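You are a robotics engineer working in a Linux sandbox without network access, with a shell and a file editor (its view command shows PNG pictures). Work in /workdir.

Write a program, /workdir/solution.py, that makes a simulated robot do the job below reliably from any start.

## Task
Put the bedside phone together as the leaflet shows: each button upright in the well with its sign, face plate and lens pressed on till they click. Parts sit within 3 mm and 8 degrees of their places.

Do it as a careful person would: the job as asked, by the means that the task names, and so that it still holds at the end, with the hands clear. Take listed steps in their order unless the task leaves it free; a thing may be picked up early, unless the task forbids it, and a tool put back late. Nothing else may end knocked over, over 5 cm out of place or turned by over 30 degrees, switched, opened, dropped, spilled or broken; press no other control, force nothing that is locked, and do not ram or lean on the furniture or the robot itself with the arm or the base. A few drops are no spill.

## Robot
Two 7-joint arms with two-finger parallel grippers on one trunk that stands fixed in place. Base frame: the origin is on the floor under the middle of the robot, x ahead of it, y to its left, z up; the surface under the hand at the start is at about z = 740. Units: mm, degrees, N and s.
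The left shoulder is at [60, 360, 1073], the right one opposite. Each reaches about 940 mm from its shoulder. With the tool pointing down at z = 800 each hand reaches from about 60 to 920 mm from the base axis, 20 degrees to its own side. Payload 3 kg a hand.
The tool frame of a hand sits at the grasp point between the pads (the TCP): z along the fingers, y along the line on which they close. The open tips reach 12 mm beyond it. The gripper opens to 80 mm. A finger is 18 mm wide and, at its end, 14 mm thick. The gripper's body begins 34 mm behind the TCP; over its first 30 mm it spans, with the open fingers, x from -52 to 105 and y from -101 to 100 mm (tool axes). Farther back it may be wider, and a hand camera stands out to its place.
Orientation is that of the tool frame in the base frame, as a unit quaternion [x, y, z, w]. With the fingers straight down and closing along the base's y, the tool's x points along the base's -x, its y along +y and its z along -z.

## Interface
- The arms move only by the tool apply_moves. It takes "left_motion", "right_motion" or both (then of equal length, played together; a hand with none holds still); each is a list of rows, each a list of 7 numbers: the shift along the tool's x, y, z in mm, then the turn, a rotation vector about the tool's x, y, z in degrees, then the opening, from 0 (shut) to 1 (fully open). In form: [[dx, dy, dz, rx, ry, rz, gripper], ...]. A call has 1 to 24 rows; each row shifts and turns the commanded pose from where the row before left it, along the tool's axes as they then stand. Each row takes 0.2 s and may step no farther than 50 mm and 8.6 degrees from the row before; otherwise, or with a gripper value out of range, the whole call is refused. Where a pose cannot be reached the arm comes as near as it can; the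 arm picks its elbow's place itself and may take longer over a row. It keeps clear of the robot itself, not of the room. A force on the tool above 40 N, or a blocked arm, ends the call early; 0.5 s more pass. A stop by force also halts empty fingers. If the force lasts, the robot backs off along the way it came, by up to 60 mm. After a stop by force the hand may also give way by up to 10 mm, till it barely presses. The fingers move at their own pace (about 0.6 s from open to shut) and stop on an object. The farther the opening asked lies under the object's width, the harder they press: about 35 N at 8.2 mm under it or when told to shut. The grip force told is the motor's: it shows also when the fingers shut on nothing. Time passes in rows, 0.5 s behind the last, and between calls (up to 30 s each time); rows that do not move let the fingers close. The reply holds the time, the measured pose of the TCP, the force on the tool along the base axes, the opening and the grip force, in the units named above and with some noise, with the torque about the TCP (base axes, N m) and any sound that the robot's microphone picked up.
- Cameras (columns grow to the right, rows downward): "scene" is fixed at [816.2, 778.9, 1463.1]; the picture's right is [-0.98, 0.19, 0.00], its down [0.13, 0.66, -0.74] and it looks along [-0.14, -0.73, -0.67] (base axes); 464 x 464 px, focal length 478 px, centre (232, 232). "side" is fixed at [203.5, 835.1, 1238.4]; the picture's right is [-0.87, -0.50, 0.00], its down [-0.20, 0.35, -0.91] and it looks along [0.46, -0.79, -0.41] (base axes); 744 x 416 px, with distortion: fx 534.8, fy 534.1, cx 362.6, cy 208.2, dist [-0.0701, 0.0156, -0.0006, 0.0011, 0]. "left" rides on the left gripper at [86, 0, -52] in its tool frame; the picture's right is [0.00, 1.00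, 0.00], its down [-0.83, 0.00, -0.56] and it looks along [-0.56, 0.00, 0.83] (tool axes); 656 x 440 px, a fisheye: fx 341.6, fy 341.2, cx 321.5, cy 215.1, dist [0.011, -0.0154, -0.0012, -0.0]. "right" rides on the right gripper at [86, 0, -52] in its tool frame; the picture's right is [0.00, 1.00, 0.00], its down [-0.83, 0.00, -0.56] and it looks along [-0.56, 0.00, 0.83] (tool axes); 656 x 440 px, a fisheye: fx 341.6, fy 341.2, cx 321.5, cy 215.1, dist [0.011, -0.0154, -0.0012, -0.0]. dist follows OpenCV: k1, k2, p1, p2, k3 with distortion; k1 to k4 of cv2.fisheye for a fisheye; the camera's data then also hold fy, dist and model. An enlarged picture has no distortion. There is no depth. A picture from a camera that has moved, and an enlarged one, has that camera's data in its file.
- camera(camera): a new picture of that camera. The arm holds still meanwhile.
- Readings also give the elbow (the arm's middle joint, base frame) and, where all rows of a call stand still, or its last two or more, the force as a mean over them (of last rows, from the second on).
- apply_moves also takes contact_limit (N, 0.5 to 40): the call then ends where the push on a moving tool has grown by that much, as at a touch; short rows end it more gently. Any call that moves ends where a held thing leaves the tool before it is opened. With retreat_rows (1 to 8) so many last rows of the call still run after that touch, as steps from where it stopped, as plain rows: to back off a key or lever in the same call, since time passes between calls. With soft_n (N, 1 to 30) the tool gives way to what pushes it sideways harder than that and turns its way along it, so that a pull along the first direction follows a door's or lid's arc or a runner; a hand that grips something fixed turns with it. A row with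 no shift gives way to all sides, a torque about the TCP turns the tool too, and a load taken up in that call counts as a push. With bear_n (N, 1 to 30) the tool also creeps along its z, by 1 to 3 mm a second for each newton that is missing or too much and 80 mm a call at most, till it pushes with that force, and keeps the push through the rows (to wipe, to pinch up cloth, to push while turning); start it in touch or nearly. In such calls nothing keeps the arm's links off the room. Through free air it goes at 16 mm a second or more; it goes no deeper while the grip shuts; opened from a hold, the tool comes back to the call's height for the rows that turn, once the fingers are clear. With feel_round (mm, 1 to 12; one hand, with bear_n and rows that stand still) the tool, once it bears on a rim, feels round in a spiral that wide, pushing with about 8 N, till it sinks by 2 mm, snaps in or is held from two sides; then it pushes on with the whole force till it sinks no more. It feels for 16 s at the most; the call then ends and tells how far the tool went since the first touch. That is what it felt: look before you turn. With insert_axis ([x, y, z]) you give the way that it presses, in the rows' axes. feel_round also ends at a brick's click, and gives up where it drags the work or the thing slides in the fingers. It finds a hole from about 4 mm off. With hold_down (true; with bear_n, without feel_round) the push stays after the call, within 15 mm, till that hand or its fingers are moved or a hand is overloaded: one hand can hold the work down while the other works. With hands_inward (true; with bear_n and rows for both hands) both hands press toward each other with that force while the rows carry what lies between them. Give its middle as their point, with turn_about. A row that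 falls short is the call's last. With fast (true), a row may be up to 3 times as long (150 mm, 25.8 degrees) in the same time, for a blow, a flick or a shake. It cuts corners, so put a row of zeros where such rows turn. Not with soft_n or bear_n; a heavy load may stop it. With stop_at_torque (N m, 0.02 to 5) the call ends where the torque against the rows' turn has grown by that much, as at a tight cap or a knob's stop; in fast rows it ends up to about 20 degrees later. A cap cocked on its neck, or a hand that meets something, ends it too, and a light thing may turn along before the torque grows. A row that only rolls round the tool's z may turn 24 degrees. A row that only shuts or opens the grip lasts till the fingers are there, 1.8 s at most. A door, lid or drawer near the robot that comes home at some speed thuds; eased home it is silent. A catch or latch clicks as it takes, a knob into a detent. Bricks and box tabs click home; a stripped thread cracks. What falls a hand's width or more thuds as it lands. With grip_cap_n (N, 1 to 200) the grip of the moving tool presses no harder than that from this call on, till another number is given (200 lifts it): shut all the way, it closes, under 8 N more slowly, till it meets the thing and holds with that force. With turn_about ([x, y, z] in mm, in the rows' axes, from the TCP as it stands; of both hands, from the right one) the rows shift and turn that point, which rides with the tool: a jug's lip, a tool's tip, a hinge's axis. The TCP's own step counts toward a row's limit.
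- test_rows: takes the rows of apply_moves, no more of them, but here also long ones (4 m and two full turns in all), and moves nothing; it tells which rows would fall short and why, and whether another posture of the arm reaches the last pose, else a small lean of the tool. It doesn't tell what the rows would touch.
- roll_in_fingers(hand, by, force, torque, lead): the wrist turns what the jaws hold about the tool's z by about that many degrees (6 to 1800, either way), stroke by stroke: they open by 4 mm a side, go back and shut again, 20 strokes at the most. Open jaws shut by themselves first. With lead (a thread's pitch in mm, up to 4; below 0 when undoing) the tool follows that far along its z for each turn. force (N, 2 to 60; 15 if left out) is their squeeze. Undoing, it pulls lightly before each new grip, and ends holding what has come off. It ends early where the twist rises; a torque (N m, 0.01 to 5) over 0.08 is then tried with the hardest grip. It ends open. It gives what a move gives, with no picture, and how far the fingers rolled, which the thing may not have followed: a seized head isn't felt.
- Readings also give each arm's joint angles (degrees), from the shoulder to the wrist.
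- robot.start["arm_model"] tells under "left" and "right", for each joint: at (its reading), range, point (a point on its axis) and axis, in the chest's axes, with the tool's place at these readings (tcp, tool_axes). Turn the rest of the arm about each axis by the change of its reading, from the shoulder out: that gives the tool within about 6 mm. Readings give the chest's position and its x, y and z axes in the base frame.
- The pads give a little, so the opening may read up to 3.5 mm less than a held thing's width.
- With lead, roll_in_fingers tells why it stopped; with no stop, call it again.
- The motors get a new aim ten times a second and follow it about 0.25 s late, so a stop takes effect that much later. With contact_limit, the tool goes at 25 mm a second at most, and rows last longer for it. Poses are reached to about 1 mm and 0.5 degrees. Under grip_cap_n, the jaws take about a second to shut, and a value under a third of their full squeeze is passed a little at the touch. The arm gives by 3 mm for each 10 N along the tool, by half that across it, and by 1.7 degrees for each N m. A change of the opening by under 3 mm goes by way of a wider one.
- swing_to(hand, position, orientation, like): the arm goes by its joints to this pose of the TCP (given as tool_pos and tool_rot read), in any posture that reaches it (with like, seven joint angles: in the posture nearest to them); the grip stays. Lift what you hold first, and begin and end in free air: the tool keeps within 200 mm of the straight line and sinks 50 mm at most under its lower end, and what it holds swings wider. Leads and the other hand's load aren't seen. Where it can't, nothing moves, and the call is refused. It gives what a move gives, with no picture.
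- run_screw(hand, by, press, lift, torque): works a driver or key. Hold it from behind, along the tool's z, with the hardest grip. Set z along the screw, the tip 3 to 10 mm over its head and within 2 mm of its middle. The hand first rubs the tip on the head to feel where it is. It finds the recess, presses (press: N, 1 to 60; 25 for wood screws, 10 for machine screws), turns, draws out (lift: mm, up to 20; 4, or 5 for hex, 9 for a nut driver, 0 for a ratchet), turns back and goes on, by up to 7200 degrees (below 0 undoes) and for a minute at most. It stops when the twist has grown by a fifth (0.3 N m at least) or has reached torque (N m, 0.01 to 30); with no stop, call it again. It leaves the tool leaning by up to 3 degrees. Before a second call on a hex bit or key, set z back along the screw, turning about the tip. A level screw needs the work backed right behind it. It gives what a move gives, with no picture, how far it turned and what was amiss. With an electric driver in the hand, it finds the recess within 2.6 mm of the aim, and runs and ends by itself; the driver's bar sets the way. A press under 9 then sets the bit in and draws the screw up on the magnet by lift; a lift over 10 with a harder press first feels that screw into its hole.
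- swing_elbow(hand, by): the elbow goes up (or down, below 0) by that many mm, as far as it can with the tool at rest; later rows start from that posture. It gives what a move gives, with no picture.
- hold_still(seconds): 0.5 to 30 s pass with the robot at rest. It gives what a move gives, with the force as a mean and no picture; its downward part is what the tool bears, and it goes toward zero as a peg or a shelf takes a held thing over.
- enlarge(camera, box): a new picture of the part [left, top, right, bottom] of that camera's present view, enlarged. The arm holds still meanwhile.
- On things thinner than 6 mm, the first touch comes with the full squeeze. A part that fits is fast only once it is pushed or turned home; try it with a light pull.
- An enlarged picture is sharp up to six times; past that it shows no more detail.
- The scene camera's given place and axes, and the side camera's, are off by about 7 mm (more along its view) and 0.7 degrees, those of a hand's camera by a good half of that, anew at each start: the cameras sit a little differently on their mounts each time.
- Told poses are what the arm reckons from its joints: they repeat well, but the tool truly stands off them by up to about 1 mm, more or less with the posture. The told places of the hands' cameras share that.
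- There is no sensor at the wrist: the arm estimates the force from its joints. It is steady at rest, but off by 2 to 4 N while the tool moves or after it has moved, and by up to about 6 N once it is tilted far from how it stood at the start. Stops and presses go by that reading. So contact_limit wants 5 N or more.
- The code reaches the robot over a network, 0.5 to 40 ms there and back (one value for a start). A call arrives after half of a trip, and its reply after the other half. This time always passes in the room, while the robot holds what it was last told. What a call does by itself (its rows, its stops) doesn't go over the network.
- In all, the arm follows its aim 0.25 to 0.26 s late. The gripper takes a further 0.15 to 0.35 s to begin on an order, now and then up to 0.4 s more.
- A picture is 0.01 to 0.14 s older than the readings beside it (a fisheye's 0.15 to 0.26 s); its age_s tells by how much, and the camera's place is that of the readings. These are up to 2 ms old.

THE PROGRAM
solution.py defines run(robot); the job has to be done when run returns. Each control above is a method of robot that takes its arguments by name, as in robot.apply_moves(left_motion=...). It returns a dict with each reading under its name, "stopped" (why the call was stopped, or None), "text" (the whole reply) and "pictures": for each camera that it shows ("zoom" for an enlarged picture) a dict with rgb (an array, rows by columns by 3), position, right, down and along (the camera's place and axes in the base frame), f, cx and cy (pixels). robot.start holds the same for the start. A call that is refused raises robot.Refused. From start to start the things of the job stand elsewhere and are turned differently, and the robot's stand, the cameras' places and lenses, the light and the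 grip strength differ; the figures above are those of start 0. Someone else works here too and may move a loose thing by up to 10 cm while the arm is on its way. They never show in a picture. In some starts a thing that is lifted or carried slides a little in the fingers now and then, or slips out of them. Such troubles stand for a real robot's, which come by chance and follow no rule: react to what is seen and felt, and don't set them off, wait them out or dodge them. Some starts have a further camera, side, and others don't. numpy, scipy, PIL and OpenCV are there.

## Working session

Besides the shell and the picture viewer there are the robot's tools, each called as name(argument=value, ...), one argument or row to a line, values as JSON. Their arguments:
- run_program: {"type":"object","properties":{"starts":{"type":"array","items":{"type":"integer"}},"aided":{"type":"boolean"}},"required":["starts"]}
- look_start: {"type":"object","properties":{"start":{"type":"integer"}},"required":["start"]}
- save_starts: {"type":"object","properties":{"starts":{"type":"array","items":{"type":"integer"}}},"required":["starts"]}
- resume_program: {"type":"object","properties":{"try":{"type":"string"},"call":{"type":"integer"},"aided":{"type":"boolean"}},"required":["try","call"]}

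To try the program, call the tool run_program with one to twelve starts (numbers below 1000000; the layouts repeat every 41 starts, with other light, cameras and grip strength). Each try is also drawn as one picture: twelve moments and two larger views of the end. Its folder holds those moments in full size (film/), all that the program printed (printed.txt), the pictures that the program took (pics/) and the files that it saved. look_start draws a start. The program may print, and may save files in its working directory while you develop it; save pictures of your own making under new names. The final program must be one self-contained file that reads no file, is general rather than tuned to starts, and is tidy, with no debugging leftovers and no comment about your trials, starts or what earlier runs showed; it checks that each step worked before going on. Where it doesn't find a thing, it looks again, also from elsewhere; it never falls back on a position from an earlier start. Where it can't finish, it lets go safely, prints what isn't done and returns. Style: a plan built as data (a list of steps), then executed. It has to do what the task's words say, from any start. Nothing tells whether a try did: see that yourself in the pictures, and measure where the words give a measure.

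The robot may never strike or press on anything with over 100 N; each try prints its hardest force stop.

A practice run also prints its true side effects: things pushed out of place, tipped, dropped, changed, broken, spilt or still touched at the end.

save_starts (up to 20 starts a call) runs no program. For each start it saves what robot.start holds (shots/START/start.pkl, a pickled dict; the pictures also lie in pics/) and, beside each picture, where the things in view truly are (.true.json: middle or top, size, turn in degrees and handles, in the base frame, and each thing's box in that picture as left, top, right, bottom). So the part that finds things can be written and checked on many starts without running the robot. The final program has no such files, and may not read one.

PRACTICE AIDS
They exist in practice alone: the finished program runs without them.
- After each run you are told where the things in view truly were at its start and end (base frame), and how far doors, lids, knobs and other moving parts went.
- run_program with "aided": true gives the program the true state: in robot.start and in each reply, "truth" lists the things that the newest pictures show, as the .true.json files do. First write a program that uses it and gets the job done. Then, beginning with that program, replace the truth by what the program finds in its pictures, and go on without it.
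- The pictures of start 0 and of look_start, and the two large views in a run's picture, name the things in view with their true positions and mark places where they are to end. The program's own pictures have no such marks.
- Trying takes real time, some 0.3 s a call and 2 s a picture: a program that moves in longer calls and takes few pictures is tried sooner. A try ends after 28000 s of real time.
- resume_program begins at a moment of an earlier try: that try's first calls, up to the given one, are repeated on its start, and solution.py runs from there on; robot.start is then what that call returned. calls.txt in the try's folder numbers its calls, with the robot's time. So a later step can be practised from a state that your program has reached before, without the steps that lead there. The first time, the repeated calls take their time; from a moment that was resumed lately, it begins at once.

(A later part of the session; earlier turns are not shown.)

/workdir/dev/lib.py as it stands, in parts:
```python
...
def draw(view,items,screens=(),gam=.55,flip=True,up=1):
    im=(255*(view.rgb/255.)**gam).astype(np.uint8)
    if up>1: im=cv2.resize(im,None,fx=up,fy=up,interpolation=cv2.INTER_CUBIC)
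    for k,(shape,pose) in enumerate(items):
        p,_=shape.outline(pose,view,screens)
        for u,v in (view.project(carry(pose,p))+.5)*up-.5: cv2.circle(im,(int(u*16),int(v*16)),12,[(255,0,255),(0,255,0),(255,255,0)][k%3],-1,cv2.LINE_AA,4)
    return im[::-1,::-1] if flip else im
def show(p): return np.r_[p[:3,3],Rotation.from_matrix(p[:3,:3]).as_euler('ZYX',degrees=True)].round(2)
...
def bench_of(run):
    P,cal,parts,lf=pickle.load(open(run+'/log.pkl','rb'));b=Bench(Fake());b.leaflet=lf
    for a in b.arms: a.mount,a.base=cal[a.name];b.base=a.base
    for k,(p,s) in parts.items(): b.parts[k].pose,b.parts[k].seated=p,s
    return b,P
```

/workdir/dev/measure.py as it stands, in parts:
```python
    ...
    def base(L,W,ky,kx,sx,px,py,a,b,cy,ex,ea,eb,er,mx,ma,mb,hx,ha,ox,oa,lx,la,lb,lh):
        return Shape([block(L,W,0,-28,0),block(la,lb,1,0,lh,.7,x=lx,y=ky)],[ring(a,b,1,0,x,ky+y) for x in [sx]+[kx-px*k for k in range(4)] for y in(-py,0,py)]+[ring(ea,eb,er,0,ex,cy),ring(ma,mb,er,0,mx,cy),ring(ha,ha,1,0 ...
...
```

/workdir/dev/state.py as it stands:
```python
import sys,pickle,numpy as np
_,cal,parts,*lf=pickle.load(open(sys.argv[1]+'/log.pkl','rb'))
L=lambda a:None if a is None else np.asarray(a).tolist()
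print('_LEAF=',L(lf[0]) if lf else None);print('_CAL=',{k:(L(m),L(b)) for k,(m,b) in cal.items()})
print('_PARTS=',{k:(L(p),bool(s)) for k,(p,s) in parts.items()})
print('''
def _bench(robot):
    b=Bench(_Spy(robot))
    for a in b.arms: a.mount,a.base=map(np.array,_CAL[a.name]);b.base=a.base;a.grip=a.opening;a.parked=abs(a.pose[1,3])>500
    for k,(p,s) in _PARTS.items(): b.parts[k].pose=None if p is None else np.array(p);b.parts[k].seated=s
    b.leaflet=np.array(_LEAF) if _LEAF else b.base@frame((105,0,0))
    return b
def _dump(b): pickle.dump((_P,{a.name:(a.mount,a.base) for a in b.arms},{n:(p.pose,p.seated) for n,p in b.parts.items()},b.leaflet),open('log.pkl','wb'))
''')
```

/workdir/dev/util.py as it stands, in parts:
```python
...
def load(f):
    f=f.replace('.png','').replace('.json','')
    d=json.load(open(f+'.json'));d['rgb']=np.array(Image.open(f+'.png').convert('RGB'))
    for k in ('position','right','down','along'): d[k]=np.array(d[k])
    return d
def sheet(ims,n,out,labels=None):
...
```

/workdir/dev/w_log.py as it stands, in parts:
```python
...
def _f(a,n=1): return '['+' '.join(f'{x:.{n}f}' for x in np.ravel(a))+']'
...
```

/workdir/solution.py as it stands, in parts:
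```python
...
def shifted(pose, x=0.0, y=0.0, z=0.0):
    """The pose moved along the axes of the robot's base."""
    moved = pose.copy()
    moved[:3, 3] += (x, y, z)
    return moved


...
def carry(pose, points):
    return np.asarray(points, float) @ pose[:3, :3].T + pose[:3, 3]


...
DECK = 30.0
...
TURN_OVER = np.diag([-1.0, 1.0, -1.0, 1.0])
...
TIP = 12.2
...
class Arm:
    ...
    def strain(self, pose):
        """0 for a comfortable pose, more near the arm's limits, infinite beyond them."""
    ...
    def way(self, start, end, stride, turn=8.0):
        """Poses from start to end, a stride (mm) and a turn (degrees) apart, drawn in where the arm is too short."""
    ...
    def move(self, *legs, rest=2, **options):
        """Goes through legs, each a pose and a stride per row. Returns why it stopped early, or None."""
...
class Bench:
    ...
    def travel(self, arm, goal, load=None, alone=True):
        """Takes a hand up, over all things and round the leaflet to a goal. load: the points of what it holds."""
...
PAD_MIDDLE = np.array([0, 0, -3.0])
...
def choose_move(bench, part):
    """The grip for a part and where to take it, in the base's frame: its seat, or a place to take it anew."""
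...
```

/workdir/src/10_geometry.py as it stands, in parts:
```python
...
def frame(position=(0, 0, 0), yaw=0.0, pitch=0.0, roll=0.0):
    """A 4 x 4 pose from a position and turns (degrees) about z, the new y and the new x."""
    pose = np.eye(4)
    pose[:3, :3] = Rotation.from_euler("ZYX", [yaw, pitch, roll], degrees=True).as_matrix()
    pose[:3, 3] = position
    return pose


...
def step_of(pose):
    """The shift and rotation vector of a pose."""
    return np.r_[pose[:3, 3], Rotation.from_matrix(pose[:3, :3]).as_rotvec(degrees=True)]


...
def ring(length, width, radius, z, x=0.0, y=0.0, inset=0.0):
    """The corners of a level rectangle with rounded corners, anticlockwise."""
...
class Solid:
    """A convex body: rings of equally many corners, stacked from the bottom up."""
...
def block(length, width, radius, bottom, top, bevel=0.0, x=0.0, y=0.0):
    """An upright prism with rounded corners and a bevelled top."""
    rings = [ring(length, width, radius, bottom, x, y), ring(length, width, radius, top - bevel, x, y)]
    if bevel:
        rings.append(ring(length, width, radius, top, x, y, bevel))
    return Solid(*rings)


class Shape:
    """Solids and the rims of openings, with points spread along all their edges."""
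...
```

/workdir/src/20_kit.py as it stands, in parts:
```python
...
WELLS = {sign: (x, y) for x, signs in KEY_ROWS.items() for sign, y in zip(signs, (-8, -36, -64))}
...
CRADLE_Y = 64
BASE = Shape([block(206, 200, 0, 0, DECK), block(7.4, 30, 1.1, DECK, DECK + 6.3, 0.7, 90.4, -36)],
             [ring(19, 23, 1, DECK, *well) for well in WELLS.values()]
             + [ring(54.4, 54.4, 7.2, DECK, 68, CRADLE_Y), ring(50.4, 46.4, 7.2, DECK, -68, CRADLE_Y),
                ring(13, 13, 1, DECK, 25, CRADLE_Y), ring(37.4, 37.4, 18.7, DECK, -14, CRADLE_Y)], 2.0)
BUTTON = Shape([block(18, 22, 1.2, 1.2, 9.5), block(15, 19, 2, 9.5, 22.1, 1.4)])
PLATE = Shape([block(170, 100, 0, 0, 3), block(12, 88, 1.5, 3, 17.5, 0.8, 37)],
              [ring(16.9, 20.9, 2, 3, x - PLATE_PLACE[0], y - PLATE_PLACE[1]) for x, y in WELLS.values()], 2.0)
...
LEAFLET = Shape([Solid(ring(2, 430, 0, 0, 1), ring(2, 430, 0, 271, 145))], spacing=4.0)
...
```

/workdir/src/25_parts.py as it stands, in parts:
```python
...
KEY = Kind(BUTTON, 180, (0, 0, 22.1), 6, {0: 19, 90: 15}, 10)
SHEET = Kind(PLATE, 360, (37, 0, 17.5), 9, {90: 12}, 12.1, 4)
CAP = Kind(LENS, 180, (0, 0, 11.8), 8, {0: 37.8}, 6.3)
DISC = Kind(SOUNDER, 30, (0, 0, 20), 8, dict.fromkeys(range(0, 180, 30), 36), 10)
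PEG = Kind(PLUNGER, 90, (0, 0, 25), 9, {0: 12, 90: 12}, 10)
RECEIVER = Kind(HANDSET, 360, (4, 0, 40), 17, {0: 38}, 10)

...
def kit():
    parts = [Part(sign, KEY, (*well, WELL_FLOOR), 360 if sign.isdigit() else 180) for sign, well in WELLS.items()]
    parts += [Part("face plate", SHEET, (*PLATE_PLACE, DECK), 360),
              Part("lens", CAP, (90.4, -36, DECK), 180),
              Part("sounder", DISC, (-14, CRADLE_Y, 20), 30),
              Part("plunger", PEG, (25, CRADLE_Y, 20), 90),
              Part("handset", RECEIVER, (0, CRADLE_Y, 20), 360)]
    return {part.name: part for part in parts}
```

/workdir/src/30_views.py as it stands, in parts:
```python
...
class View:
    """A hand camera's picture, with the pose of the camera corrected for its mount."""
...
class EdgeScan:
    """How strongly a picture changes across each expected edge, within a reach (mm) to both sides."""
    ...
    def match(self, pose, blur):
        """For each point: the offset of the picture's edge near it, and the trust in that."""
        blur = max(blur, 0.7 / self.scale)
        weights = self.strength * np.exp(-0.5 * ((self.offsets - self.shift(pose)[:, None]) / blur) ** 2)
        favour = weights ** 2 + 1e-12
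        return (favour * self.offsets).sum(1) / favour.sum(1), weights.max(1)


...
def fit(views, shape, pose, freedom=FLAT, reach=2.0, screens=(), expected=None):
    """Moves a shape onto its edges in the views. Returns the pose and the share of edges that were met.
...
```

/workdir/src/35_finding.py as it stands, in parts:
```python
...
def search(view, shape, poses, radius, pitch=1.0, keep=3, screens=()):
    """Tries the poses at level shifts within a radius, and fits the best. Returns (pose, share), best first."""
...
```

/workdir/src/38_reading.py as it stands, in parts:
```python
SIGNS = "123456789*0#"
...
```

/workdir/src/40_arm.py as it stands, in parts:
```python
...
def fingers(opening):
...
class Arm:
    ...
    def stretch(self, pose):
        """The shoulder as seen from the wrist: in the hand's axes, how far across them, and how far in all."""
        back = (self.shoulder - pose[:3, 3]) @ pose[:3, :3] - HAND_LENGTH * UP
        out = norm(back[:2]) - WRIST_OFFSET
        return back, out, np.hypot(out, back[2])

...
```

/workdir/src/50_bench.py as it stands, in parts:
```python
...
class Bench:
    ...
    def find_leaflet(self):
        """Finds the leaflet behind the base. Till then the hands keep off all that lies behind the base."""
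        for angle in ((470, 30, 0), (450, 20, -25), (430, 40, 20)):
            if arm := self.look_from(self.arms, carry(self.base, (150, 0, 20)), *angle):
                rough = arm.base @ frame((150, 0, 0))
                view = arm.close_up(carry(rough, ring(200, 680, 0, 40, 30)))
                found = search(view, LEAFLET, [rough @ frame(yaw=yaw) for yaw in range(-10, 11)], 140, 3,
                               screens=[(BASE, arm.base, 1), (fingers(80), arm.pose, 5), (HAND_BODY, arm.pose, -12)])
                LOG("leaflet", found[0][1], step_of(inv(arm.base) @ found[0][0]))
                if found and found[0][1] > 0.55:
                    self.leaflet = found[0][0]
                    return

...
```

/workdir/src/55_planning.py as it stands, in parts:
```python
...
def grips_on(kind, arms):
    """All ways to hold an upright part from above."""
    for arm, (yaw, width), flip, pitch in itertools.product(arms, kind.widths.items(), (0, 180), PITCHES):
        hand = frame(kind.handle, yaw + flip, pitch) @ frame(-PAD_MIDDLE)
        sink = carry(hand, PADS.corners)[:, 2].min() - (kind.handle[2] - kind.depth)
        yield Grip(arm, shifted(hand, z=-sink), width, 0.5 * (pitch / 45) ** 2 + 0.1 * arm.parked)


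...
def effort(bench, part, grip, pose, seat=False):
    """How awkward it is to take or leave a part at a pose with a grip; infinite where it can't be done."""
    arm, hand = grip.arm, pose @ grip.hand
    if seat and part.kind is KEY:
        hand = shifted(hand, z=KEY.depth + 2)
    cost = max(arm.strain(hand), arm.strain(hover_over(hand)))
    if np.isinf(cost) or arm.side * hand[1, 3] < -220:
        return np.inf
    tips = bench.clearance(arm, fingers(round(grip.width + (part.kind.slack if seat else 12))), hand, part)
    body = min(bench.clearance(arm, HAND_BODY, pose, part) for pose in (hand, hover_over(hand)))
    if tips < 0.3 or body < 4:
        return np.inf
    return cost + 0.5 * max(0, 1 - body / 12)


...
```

View /workdir/pics/a.png

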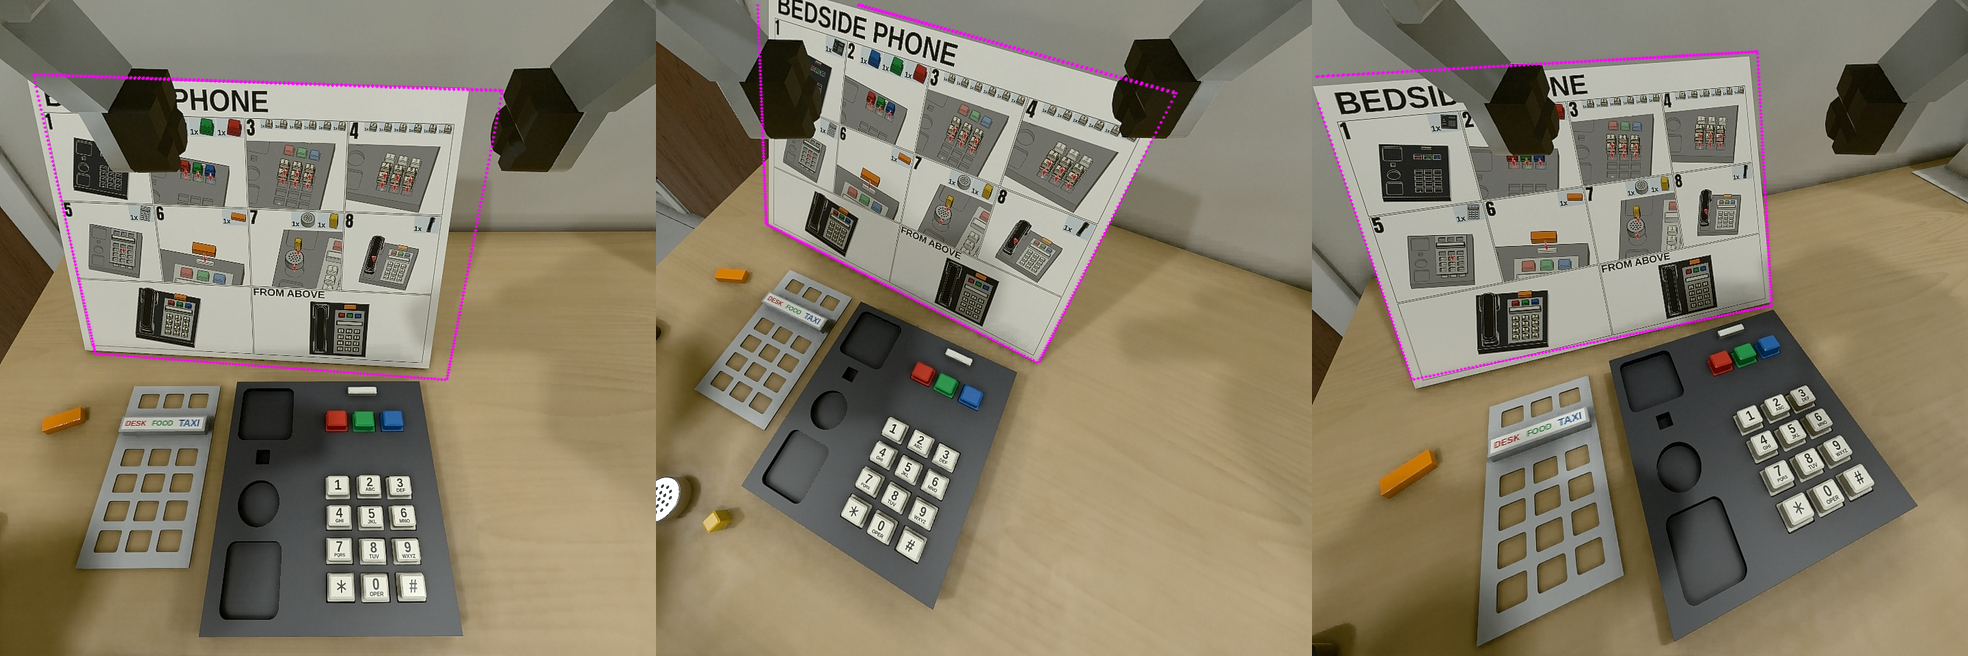

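```bash
cd /workdir && cat > dev/a.py <<'E'
from lib import *
b,_=bench_of('runs/012_start1');a=b.arms[1]
V=[View(load(f),a.mount) for f in sorted(glob.glob('runs/012_start1/pics/*zoom*.png'))[-3:]]
def board(w,L,an,t=3):
    h,d=L*np.cos(np.radians(an)),L*np.sin(np.radians(an))
    return Shape([Solid(ring(t,w,0,0,t/2),ring(t,w,0,h,d+t/2))],spacing=4.)
R=[]
for w,L,an in itertools.product((426,428,430),(296,298,300,302,304),(27,28,29)):
    p,q=fit(V,board(w,L,an),a.base@frame((145.8,93.9,0),-3.6),reach=5);R.append((round(q,2),w,L,an,show(inv(a.base)@p)[:4]))
R.sort(key=lambda r:-r[0]);print(*R[:4],sep='\n');B=board(*R[0][1:4])
for v in V:
    P=v.told@inv(a.camera)
    F=search(v,B,[a.base@frame((150,0,0),y) for y in range(-10,11)],140,3,screens=[(BASE,a.base,1),(fingers(80),P,5)])
    print([(show(inv(a.base)@p)[:4],round(float(q),2)) for p,q in F])
E
python dev/a.py
```

```text
(np.float64(0.48), 426, 302, 28, array([146.36,  91.75,   0.  ,  -3.54]))
(np.float64(0.48), 428, 302, 28, array([146.4 ,  92.74,   0.  ,  -3.52]))
(np.float64(0.48), 430, 302, 28, array([146.46,  93.75,   0.  ,  -3.53]))
(np.float64(0.46), 426, 304, 29, array([145.78,  91.61,   0.  ,  -3.65]))
[(array([146.23,  91.92,   0.  ,  -3.5 ]), 0.6), (array([146.23,  91.88,   0.  ,  -3.51]), 0.6), (array([147.45,  91.49,  -0.  ,  -4.08]), 0.45)]
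[(array([146.01,  91.81,   0.  ,  -3.59]), 0.64), (array([146.01,  91.81,  -0.  ,  -3.59]), 0.64), (array([146.01,  91.81,   0.  ,  -3.59]), 0.64)]
[(array([147.53,  89.49,   0.  ,  -3.61]), 0.59), (array([147.53,  89.46,   0.  ,  -3.61]), 0.59), (array([150.54,  95.43,  -0.  ,  -5.99]), 0.49)]
```

```bash
cd /workdir && sed -i 's/^LEAFLET = .*/LEAFLET = Shape([Solid(ring(0.5, 426, 0, 0), ring(0.5, 426, 0, 267, 142))], spacing=4.0)/' src/20_kit.py && sed -i 's/, (HAND_BODY, arm.pose, -12)\]/]/;s/found\[0\]\[1\] > 0.55:/found[0][1] > 0.5:/' src/50_bench.py && cat > dev/a.py <<'E'
from lib import *
b,_=bench_of('runs/012_start1');a=b.arms[1]
V=[View(load(f),a.mount) for f in sorted(glob.glob('runs/012_start1/pics/*zoom*.png'))[-3:]]
for v in V:
    P=v.told@inv(a.camera)
    F=search(v,LEAFLET,[a.base@frame((150,0,0),y) for y in range(-10,11)],140,3,screens=[(BASE,a.base,1),(fingers(80),P,5)])
    print([(show(inv(a.base)@p)[:4],round(float(q),2)) for p,q in F[:1]])
b.leaflet=F[0][0]
for n in('face plate','lens','sounder','plunger','handset'):
    g,t=choose_move(b,b.parts[n]);print(n,g.arm.name,show(t@g.hand));b.parts[n].seated=True
E
python dev/a.py && (cat src/*.py dev/w_log.py; python dev/state.py runs/010_start1; cat dev/t2.py) > solution.py
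```

```text
[(array([146.64,  91.79,   0.  ,  -3.47]), 0.71)]
[(array([148.85,  91.39,   0.  ,  -3.54]), 0.62)]
[(array([147.72,  89.47,   0.  ,  -3.61]), 0.56)]
face plate left [ 28.  -36.   50.7 -90.    0.    0. ]
lens left [ 90.4 -36.   46.    0.    0.    0. ]
sounder left [-13.55  63.74  44.99 -30.    10.     0.  ]
plunger right [25.  64.  48.2  0.   0.   0. ]
handset left [ 4.52 64.   55.99  0.   10.    0.  ]
```

resume_program(
  try="runs/010_start1",
  call=333,
)

```text
start 1: the program ran to its end; ended at 724 s after 102 calls; force stops 0; side effects: none; picture: runs/013_start1/film.png
truly, at the start (base frame, mm): one button middle [523.0, -199.0, 751.0], turned 26.0 degrees; two button middle [616.0, -290.0, 751.0], turned -46.0 degrees; three button middle [815.0, -274.0, 751.0], turned 54.0 degrees; four button middle [510.0, -111.0, 751.0], turned 74.0 degrees; five button middle [583.0, -80.0, 751.0], turned 161.0 degrees; six button middle [495.0, -256.0, 751.0], turned 53.0 degrees; seven button middle [466.0, -207.0, 751.0], turned -148.0 degrees; eight button middle [452.0, -41.0, 751.0], turned 153.0 degrees; nine button middle [670.0, -237.0, 751.0], turned 16.0 degrees; star button middle [664.0, -183.0, 751.0], turned -11.0 degrees; zero button middle [425.0, -101.0, 751.0], turned 50.0 degrees; hash button middle [431.0, -252.0, 751.0], turned -136.0 degrees; red service button middle [445.0, 171.0, 751.0], turned -7.0 degrees; green service button middle [648.0, -125.0, 751.0], turned -59.0 degrees; blue service button middle [564.0, -293.0, 751.0], turned -123.0 degrees; hook plunger middle [488.0, 178.0, 752.0], turned 161.0 degrees
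truly, at the end (base frame, mm): one button middle [623.0, 63.0, 771.0], turned -90.0 degrees; two button middle [622.0, 34.0, 771.0], turned -90.0 degrees; three button middle [623.0, 7.0, 771.0], turned -90.0 degrees; four button middle [599.0, 62.0, 771.0], turned -90.0 degrees; five button middle [599.0, 34.0, 771.0], turned -90.0 degrees; six button middle [599.0, 6.0, 771.0], turned -89.0 degrees; seven button middle [575.0, 62.0, 771.0], turned -90.0 degrees; eight button middle [575.0, 34.0, 771.0], turned -91.0 degrees; nine button middle [575.0, 6.0, 771.0], turned -89.0 degrees; star button middle [551.0, 62.0, 771.0], turned 90.0 degrees; zero button middle [551.0, 35.0, 771.0], turned -90.0 degrees; hash button middle [551.0, 6.0, 771.0], turned -90.0 degrees; red service button middle [683.0, 62.0, 771.0], turned -90.0 degrees; green service button middle [683.0, 34.0, 771.0], turned -90.0 degrees; blue service button middle [683.0, 6.0, 771.0], turned 90.0 degrees; hook plunger middle [650.0, 134.0, 770.0], turned -179.0 degrees
```

```bash
cd /workdir; dev/lg runs/013_start1/log.txt
```

```text
 leaflet .71 [146.6 91.8 0 0 0 -3.5]
face plate @2 l [-90 0] w12 pick#0 .48[-.2 -2.3 -1.3 0 0 -.1] grip 15.20 12 [.6 -1.1 -.1 -.1 -.1 .3] held#1 .62[.8 .9 1.1 .1 .2 .2] base#2 .70[.2 .1 .8 .2 0 0] gate .00 [-.1 -.2 0 -.2 -.1 .1] [-.5 .2 .3] down False [0 -.7 1.4] [-1.5 1.6 3.9] seat#3 .58[.1 -.1 1.6 -.2 .1 -.1] <<20 {'heard': 'snap', 'stopped in row 11 (left hand)': "the force on the tool changed by as much as was asked; the commanded pose now lies on the row's line, as far along as the tool got"}>>
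 touch [-.2 .2 1.1] [-1.0 .9 .8]
  .4 1.1 [-1.6 .3 2.3]
  0 1.0 [-2.5 1.8 6.8]
  -.2 1.0 [-3.1 1.6 8.8]
  -.3 1.0 [-4.1 2.8 13.1]
  -.3 1.0 [-4.3 3.9 14.9]
  -.3 1.0 [-5.7 4.4 16.4]
  -.3 1.0 [-6.6 5.6 21.3]
  -.3 1.0 [-7.4 6.1 23.6]
  -.3 1.0 [-8.0 6.8 27.8]
lens @32 l [0 0] w37.8 pick#6 .76[.4 .1 0 0 0 -.5] grip 37.00 37.80 [.6 .8 .1 -.4 -.1 -.1] held#7 .70[.1 0 1.1 -.2 1.2 .2] base#8 .72[-.2 -.7 1.2 0 .1 -.1] gate .00 [0 .1 1.0 -.3 .4 .1] [-1.1 .5 .6] <<41 {'heard': 'snap'}>> down False [.1 .4 .1] [1.3 .6 .6] seat#9 .85[-.3 -.4 .5 -.1 -1.3 .2] <<49 {'stopped in row 10 (left hand)': "the force on the tool changed by as much as was asked; the commanded pose now lies on the row's line, as far along as the tool got"}>>
 touch [0 -.1 2.0] [-1.3 .7 0]
  1.3 1.9 [-2.2 1.6 3.6]
  .9 1.9 [-2.6 2.3 7.1]
  .7 1.9 [-1.6 1.7 7.9]
  .6 1.9 [-3.6 2.7 10.4]
  .6 1.9 [-.5 1.4 11.1]
  .6 1.9 [-4.0 3.0 13.1]
  .6 1.9 [-3.5 2.3 19.7]
  .6 1.9 [-5.1 3.7 21.2]
  .6 1.9 [-7.8 6.3 24.1]
sounder @61 l [-30 10] w36 pick#12 .69[.5 -1.8 -1.3 0 0 1.1] grip 34.80 36 [-.4 0 -.3 .3 -.1 .2] held#13 .85[-.3 .5 1.3 .3 -.3 -.1] base#14 .74[.1 -.4 1.0 .1 .2 -.1] gate .00 [-.5 .4 .4 .2 .1 .2] [-1.8 -1.3 -2.2] down False [-.4 .2 .5] [-1.2 .8 3.1] seat#15 .82[-.6 .4 .4 .3 .2 -.3]
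plunger @73 l [180 -10] w12 pick#16 .80[-1.6 .3 -1.3 0 0 -2.4] grip 11.20 12 [-.4 .3 -.5 .1 .2 .1] held#17 .83[-.3 -1.3 1.4 -.1 -.6 0] base#18 .94[-.9 -.5 1.2 -.1 .1 -.1] gate .00 [.2 0 -.1 0 -.1 .1] [-1.6 -1.4 -.1] down False [.1 .3 -.4] [-2.1 -1.4 -1.9] seat#19 .80[.1 0 -1.3 .8 .1 .6]
handset @86 l [0 10] w38 pick#20 .48[.6 .1 0 0 0 -.1] grip 37.80 38 [-.2 -.2 -.4 -.2 .1 0] held#21 .71[.1 0 1.6 .3 .6 0] base#22 .00[0 0 0 0 0 0] gate .00 [0 -.1 -.1 -.1 .1 -.1] [-.8 .8 -2.3] <<96 {'stopped in row 13 (left hand)': "the force on the tool changed by as much as was asked; the commanded pose now lies on the row's line, as far along as the tool got"}>> down True [.4 0 3.9] [-1.5 -.5 -1.0] seat#23 .52[-.7 .1 2.7 -.3 .8 .3]
```

```bash
cd /workdir && cat > dev/v.py <<'E'
from lib import *
# usage: v.py run idx... : draws logged fits
run=sys.argv[1];P=pickle.load(open(run+'/log.pkl','rb'))[0];parts=kit();ims=[];lab=[]
for a in sys.argv[2:]:
    i=int(a.rstrip('r'));tag,name,pic,m,pose,hand,op,exp=P[i]
    j=i
    while P[j][2] is None: j-=1
    v=View(P[j][2],m);sh=BASE if tag=='base' else parts[name].shape
    ims.append(cv2.resize(draw(v,[] if a[-1]=='r' else [(sh,pose)],[(fingers(round(op)),hand,1)],gam=.6),(490,490),interpolation=cv2.INTER_AREA));lab.append(f'{i} {tag} {name}')
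sheet(ims,min(4,len(ims)),'pics/a.png',lab)
E
python dev/v.py runs/013_start1 0 1 4 5 7 10 20 23
```

```text
(no output)
```

View /workdir/pics/a.png

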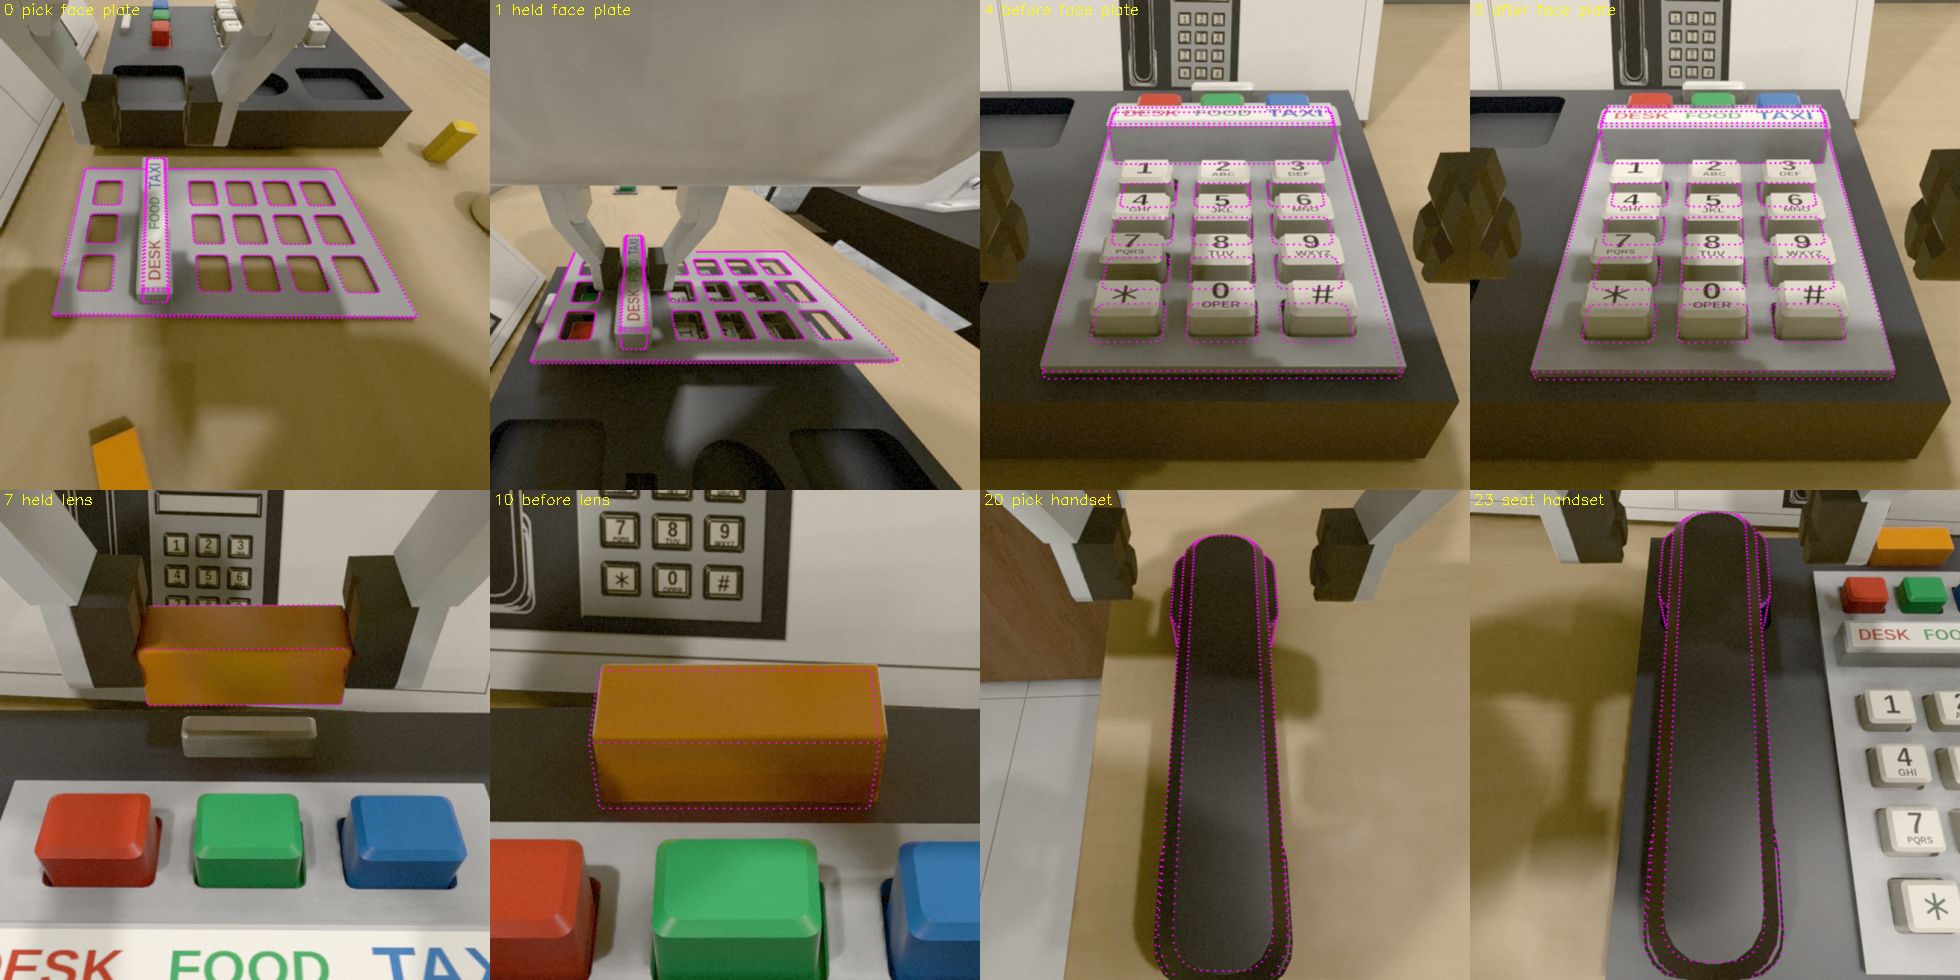

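View /workdir/runs/013_start1/film.png

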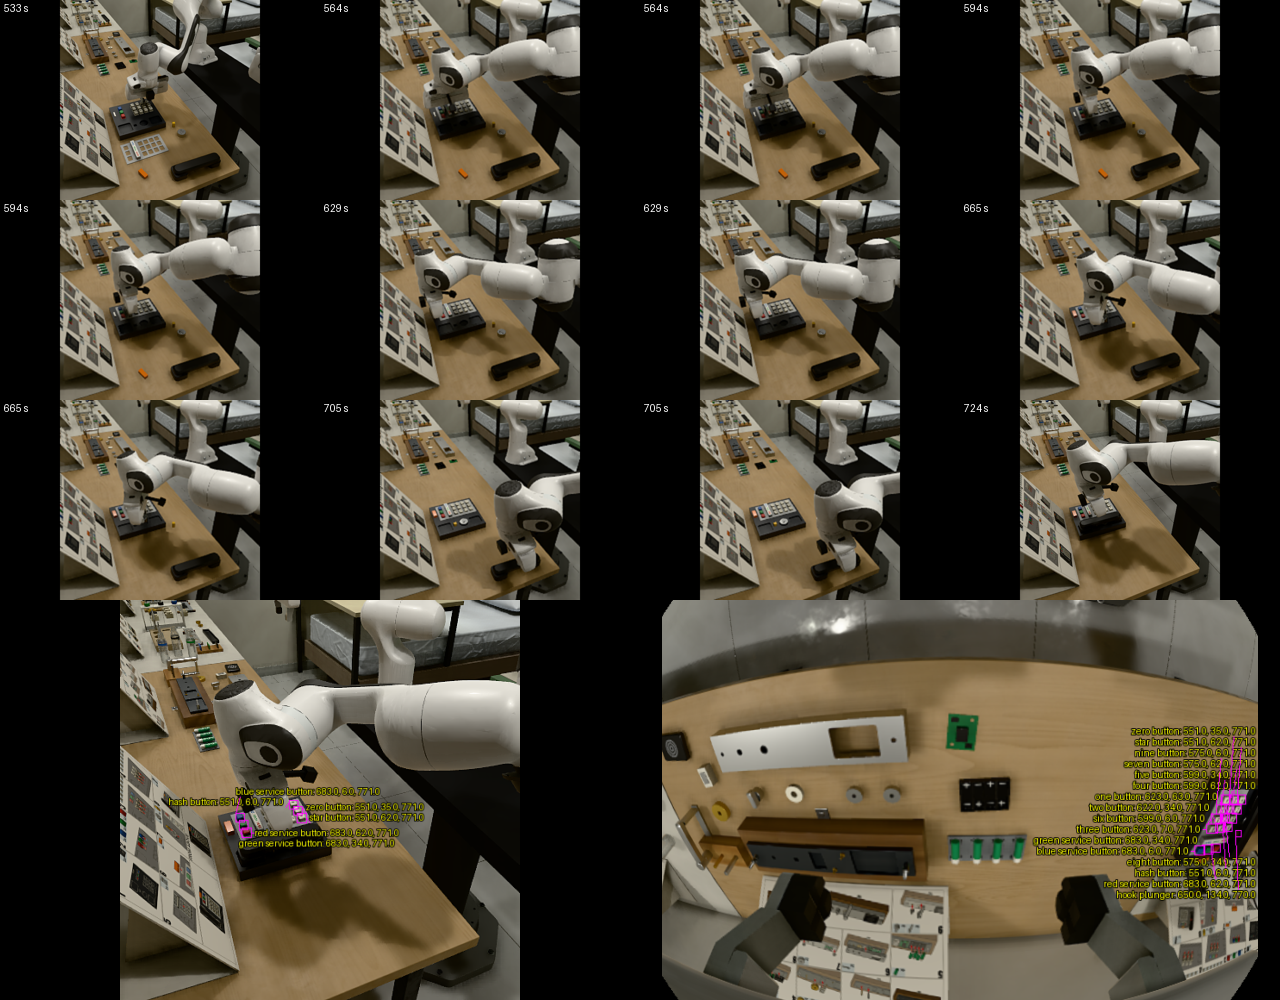

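```bash
cd /workdir && cat > dev/m5.py <<'E'
from lib import *
P13=pickle.load(open('runs/013_start1/log.pkl','rb'))[0];P10=pickle.load(open('runs/010_start1/log.pkl','rb'))[0]
def tune(make,x,items,free,steps=(1,.4,.2)):
    D=[(View(p[2],p[3]),p[4],[(fingers(round(p[6])),p[5],1)]) for p in items]
    x=np.array(x,float)
    def score(x):
        sh=make(*x);t=[]
        for v,pose,sc in D: t.append(EdgeScan(v,sh,pose,1.,sc).match(pose,.2)[1].mean())
        return np.mean(t)
    for st in steps:
        for rep in range(2):
            D=[(v,fit([v],make(*x),pose,free,1.5,sc)[0],sc) for v,pose,sc in D];best=score(x)
            for i in range(len(x)):
                for d in(-2*st,-st,st,2*st):
                    y=x.copy();y[i]+=d
                    if y[i]<=.1: continue
                    s=score(y)
                    if s>best+.001: best,x=s,y
        print(x,round(best,3))
    print(np.mean([step_of(inv(p[4])@d[1]) for p,d in zip(items,D)],0))
def plate(x0,x1,L,top,bv,wx,wy): return Shape([block(170,100,0,0,3),block(x1-x0,L,1.5,3,top,min(bv,1.4),(x0+x1)/2)],[ring(wx,wy,2,3,x+9,y+36) for x,y in WELLS.values()],2.)
tune(plate,[29,45,88,17,.8,16.9,20.9],[P13[i] for i in(0,1,3)],(5,5,5,1,1,5))
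def button(ft,top,bv,cx,cy,r): return Shape([block(18,22,1.2,1.2,ft),block(cx,cy,min(r,2.9),ft,top,min(bv,r-.1))])
tune(button,[9.5,22.1,1.4,15,19,2],[p for p in P10 if p[0]=='pick'][:12],(5,5,5,0,0,5),(.4,.2))
E
time python dev/m5.py
```

```text
[29.  45.  90.  17.   1.8 16.9 20.9] 0.65
[29.  45.  90.  17.4  1.8 16.9 20.9] 0.655
[29.  45.  90.  17.4  1.8 16.9 20.7] 0.66
[0.17 0.22 0.31 0.01 0.01 0.  ]
[ 9.5 22.1  1.4 15.  19.   2. ] 0.856
[ 9.3 22.1  1.4 15.  19.   1.8] 0.87
[-0.11  0.    0.27  0.   -0.    0.04]
real	0m9.113s
user	0m9.104s
sys	0m0.200s
```

```bash
cd /workdir && python - <<'E'
s=open('src/20_kit.py').read()
s=s.replace("block(12, 88, 1.5, 3, 17.5, 0.8, 37)","block(16, 90, 1.8, 3, 17.4, 1.4, 37)")
open('src/20_kit.py','w').write(s)
s=open('src/25_parts.py').read()
s=s.replace("(37, 0, 17.5), 9, {90: 12}, 12.1, 4)","(37, 0, 17.4), 9, {90: 16}, 12.1, 3)")
s=s.replace("(25, CRADLE_Y, 20)","(25, CRADLE_Y, 18)").replace("{0: 12, 90: 12}, 10)","{0: 12, 90: 12}, 12)")
s=s.replace("(0, CRADLE_Y, 20)","(0, CRADLE_Y, 22.5)").replace("{0: 38}, 10)","{0: 38}, 7.5)")
open('src/25_parts.py','w').write(s)
s=open('src/55_planning.py').read()
s=s.replace("(part.kind.slack if seat else 12)","(-1 if seat else 12)")
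open('src/55_planning.py','w').write(s)
E
cat > dev/a.py <<'E'
from lib import *
b,_=bench_of('runs/013_start1')
print(b.arms[0].shoulder)
for bx,by in((775,120),(775,70),(775,20),(775,-30),(825,170),(825,120),(825,70),(825,20),(725,-30),(575,70)):
    b.base=frame((bx,by,740));b.leaflet=b.base@frame((122,0,0));out=[]
    for a in b.arms: a.base=b.base
    for p in b.parts.values(): p.pose,p.seated=None,False
    for n in ['red','green','blue',*SIGNS,'face plate','lens','sounder','plunger','handset']:
        p=b.parts[n]
        R=[(g.cost+effort(b,p,g,b.base@frame(p.seat),True),g) for g in grips_on(p.kind,b.arms)]
        c,g=min(R,key=lambda r:r[0]);p.pose=b.base@frame(p.seat);p.seated=True
        if n in('red','blue','3','face plate','lens','plunger','handset'):
            out.append(f'{n[:4]} {c:.1f} {g.arm.name[0]}{show(g.hand)[3:5].astype(int)}' if c<9 else f'{n[:4]} NO span {min(g.arm.stretch(p.pose@g.hand)[2] for c,g in R):.0f}')
    print(bx,by,*out,sep=' | ')
E
python dev/a.py
```

```text
[  60.   359.9 1073. ]
775 | 120 | red 0.1 l[  0 -20] | blue 0.1 l[  0 -20] | 3 0.0 l[0 0] | face 0.1 l[-90 -10] | lens 0.3 l[180  30] | plun 0.0 l[0 0] | hand 0.0 l[0 0]
775 | 70 | red 0.1 l[  0 -20] | blue 0.3 l[180  30] | 3 0.0 l[  0 -10] | face 0.5 l[-90 -20] | lens 0.8 l[180  30] | plun 0.0 l[0 0] | hand 0.0 l[0 0]
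775 | 20 | red 0.3 l[180  30] | blue 0.1 r[  0 -20] | 3 0.0 r[  0 -10] | face 0.7 r[ 90 -20] | lens 0.8 r[180  38] | plun 0.0 l[  0 -10] | hand 0.0 l[0 0]
775 | -30 | red 0.2 r[  0 -20] | blue 0.1 r[  0 -20] | 3 0.0 r[0 0] | face 0.2 r[ 90 -20] | lens 0.3 r[180  30] | plun 0.1 l[  0 -10] | hand 0.0 l[  0 -10]
825 | 170 | red 0.3 l[  0 -20] | blue 0.3 l[180  30] | 3 0.0 l[  0 -10] | face NO span 721 | lens 1.0 l[180  38] | plun 0.0 l[  0 -10] | hand 0.0 l[  0 -10]
825 | 120 | red 0.3 l[180  30] | blue 0.8 l[180  38] | 3 0.1 l[  0 -20] | face NO span 729 | lens NO span 716 | plun 0.1 l[  0 -10] | hand 0.0 l[  0 -10]
825 | 70 | red 0.8 l[180  38] | blue 1.7 l[180  46] | 3 0.3 r[180  30] | face NO span 739 | lens NO span 733 | plun 0.1 l[  0 -20] | hand 0.0 l[  0 -10]
825 | 20 | red 1.6 l[180  46] | blue 0.9 r[180  38] | 3 0.1 r[  0 -20] | face NO span 744 | lens NO span 739 | plun 0.2 l[  0 -20] | hand 0.1 l[  0 -20]
725 | -30 | red 0.0 r[  0 -10] | blue 0.0 r[0 0] | 3 0.0 r[0 0] | face 0.0 r[90  0] | lens 0.1 r[180  20] | plun 0.0 l[0 0] | hand 0.0 l[0 0]
575 | 70 | red 0.0 l[0 0] | blue 0.0 l[0 0] | 3 0.0 l[0 0] | face 0.0 l[-90   0] | lens 0.0 l[0 0] | plun 0.0 l[0 0] | hand 0.0 l[0 0]
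```

```bash
cd /workdir && cat > dev/t3.py <<'E'
def run(robot):
    for n in('left','right'): robot.start['pictures'][n]=robot.camera(camera=n)['pictures'][n]
    b=_bench(robot);a=b.arms[0];a.grip=0
    for yaw,pitch in((0,0),(0,-20),(-175,45)):
        h=a.base@frame((-90,24,DECK),yaw,pitch)@frame(-PAD_MIDDLE);h=shifted(h,z=a.base[2,3]+DECK-carry(h,fingers(0).corners)[:,2].min())
        if a.strain(h)>3: print('skip',pitch);continue
        b.travel(a,shifted(h,z=6));a.move((shifted(h,z=-3),.3),contact_limit=5);print(pitch,_f((a.pose-h)[:3,3]))
    h=a.base@frame((-120,50,TIP+15));b.travel(a,h)
    t=a.move((shifted(h,x=20),.5),contact_limit=12);print('push',bool(t),_f((a.pose-h)[:3,3]),_f(a.force))
    a.move((h,5));b.travel(a,shifted(h,z=100))
    for x in (905,910,915,920):
        g=frame((x,84,790),180,46);ps=[a.aim]+a.way(a.aim,g,45,12)
        r=robot.test_rows(left_motion=[[*step_of(TURN_OVER@inv(p)@q@TURN_OVER).round(4).tolist(),0] for p,q in zip(ps,ps[1:])])
        print(x,round(a.stretch(g)[2],1),r['text'][:260])
E
(cat src/*.py dev/w_log.py; python dev/state.py runs/010_start1; cat dev/t3.py) > solution.py
```

```text
(no output)
```

resume_program(
  try="runs/010_start1",
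  call=333,
)

```text
start 1: the program ran to its end; ended at 562 s after 14 calls; force stops 0; side effects: none; picture: runs/014_start1/film.png
truly, at the start (base frame, mm): one button middle [523.0, -199.0, 751.0], turned 26.0 degrees; two button middle [616.0, -290.0, 751.0], turned -46.0 degrees; three button middle [815.0, -274.0, 751.0], turned 54.0 degrees; four button middle [510.0, -111.0, 751.0], turned 74.0 degrees; five button middle [583.0, -80.0, 751.0], turned 161.0 degrees; six button middle [495.0, -256.0, 751.0], turned 53.0 degrees; seven button middle [466.0, -207.0, 751.0], turned -148.0 degrees; eight button middle [452.0, -41.0, 751.0], turned 153.0 degrees; nine button middle [670.0, -237.0, 751.0], turned 16.0 degrees; star button middle [664.0, -183.0, 751.0], turned -11.0 degrees; zero button middle [425.0, -101.0, 751.0], turned 50.0 degrees; hash button middle [431.0, -252.0, 751.0], turned -136.0 degrees; red service button middle [445.0, 171.0, 751.0], turned -7.0 degrees; green service button middle [648.0, -125.0, 751.0], turned -59.0 degrees; blue service button middle [564.0, -293.0, 751.0], turned -123.0 degrees; hook plunger middle [488.0, 178.0, 752.0], turned 161.0 degrees
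truly, at the end (base frame, mm): one button middle [629.0, 62.0, 771.0], turned -91.0 degrees; two button middle [629.0, 34.0, 771.0], turned -91.0 degrees; three button middle [628.0, 6.0, 771.0], turned -91.0 degrees; four button middle [606.0, 62.0, 771.0], turned -91.0 degrees; five button middle [604.0, 35.0, 771.0], turned -91.0 degrees; six button middle [604.0, 7.0, 771.0], turned -91.0 degrees; seven button middle [582.0, 63.0, 771.0], turned -91.0 degrees; eight button middle [580.0, 35.0, 771.0], turned -91.0 degrees; nine button middle [580.0, 7.0, 771.0], turned -91.0 degrees; star button middle [558.0, 63.0, 771.0], turned 89.0 degrees; zero button middle [557.0, 36.0, 771.0], turned -91.0 degrees; hash button middle [557.0, 7.0, 771.0], turned -91.0 degrees; red service button middle [690.0, 61.0, 771.0], turned -91.0 degrees; green service button middle [689.0, 33.0, 771.0], turned -91.0 degrees; blue service button middle [688.0, 5.0, 771.0], turned 89.0 degrees; hook plunger middle [488.0, 178.0, 752.0], turned 161.0 degrees
0 [0.6 1.3 0.9]
skip -20
skip 45
push True [15.4 -1.3 1.0] [-1.8 1.9 -1.6]
905 710.4 every row is in reach
910 714.9 every row is in reach
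915 719.5 every row is in reach
920 724.1 left hand would fall short: row 16 (row 16: the arm is stretched; short by 6.0 mm and 2.0 degrees; no clear posture reaches the last pose from here)
```

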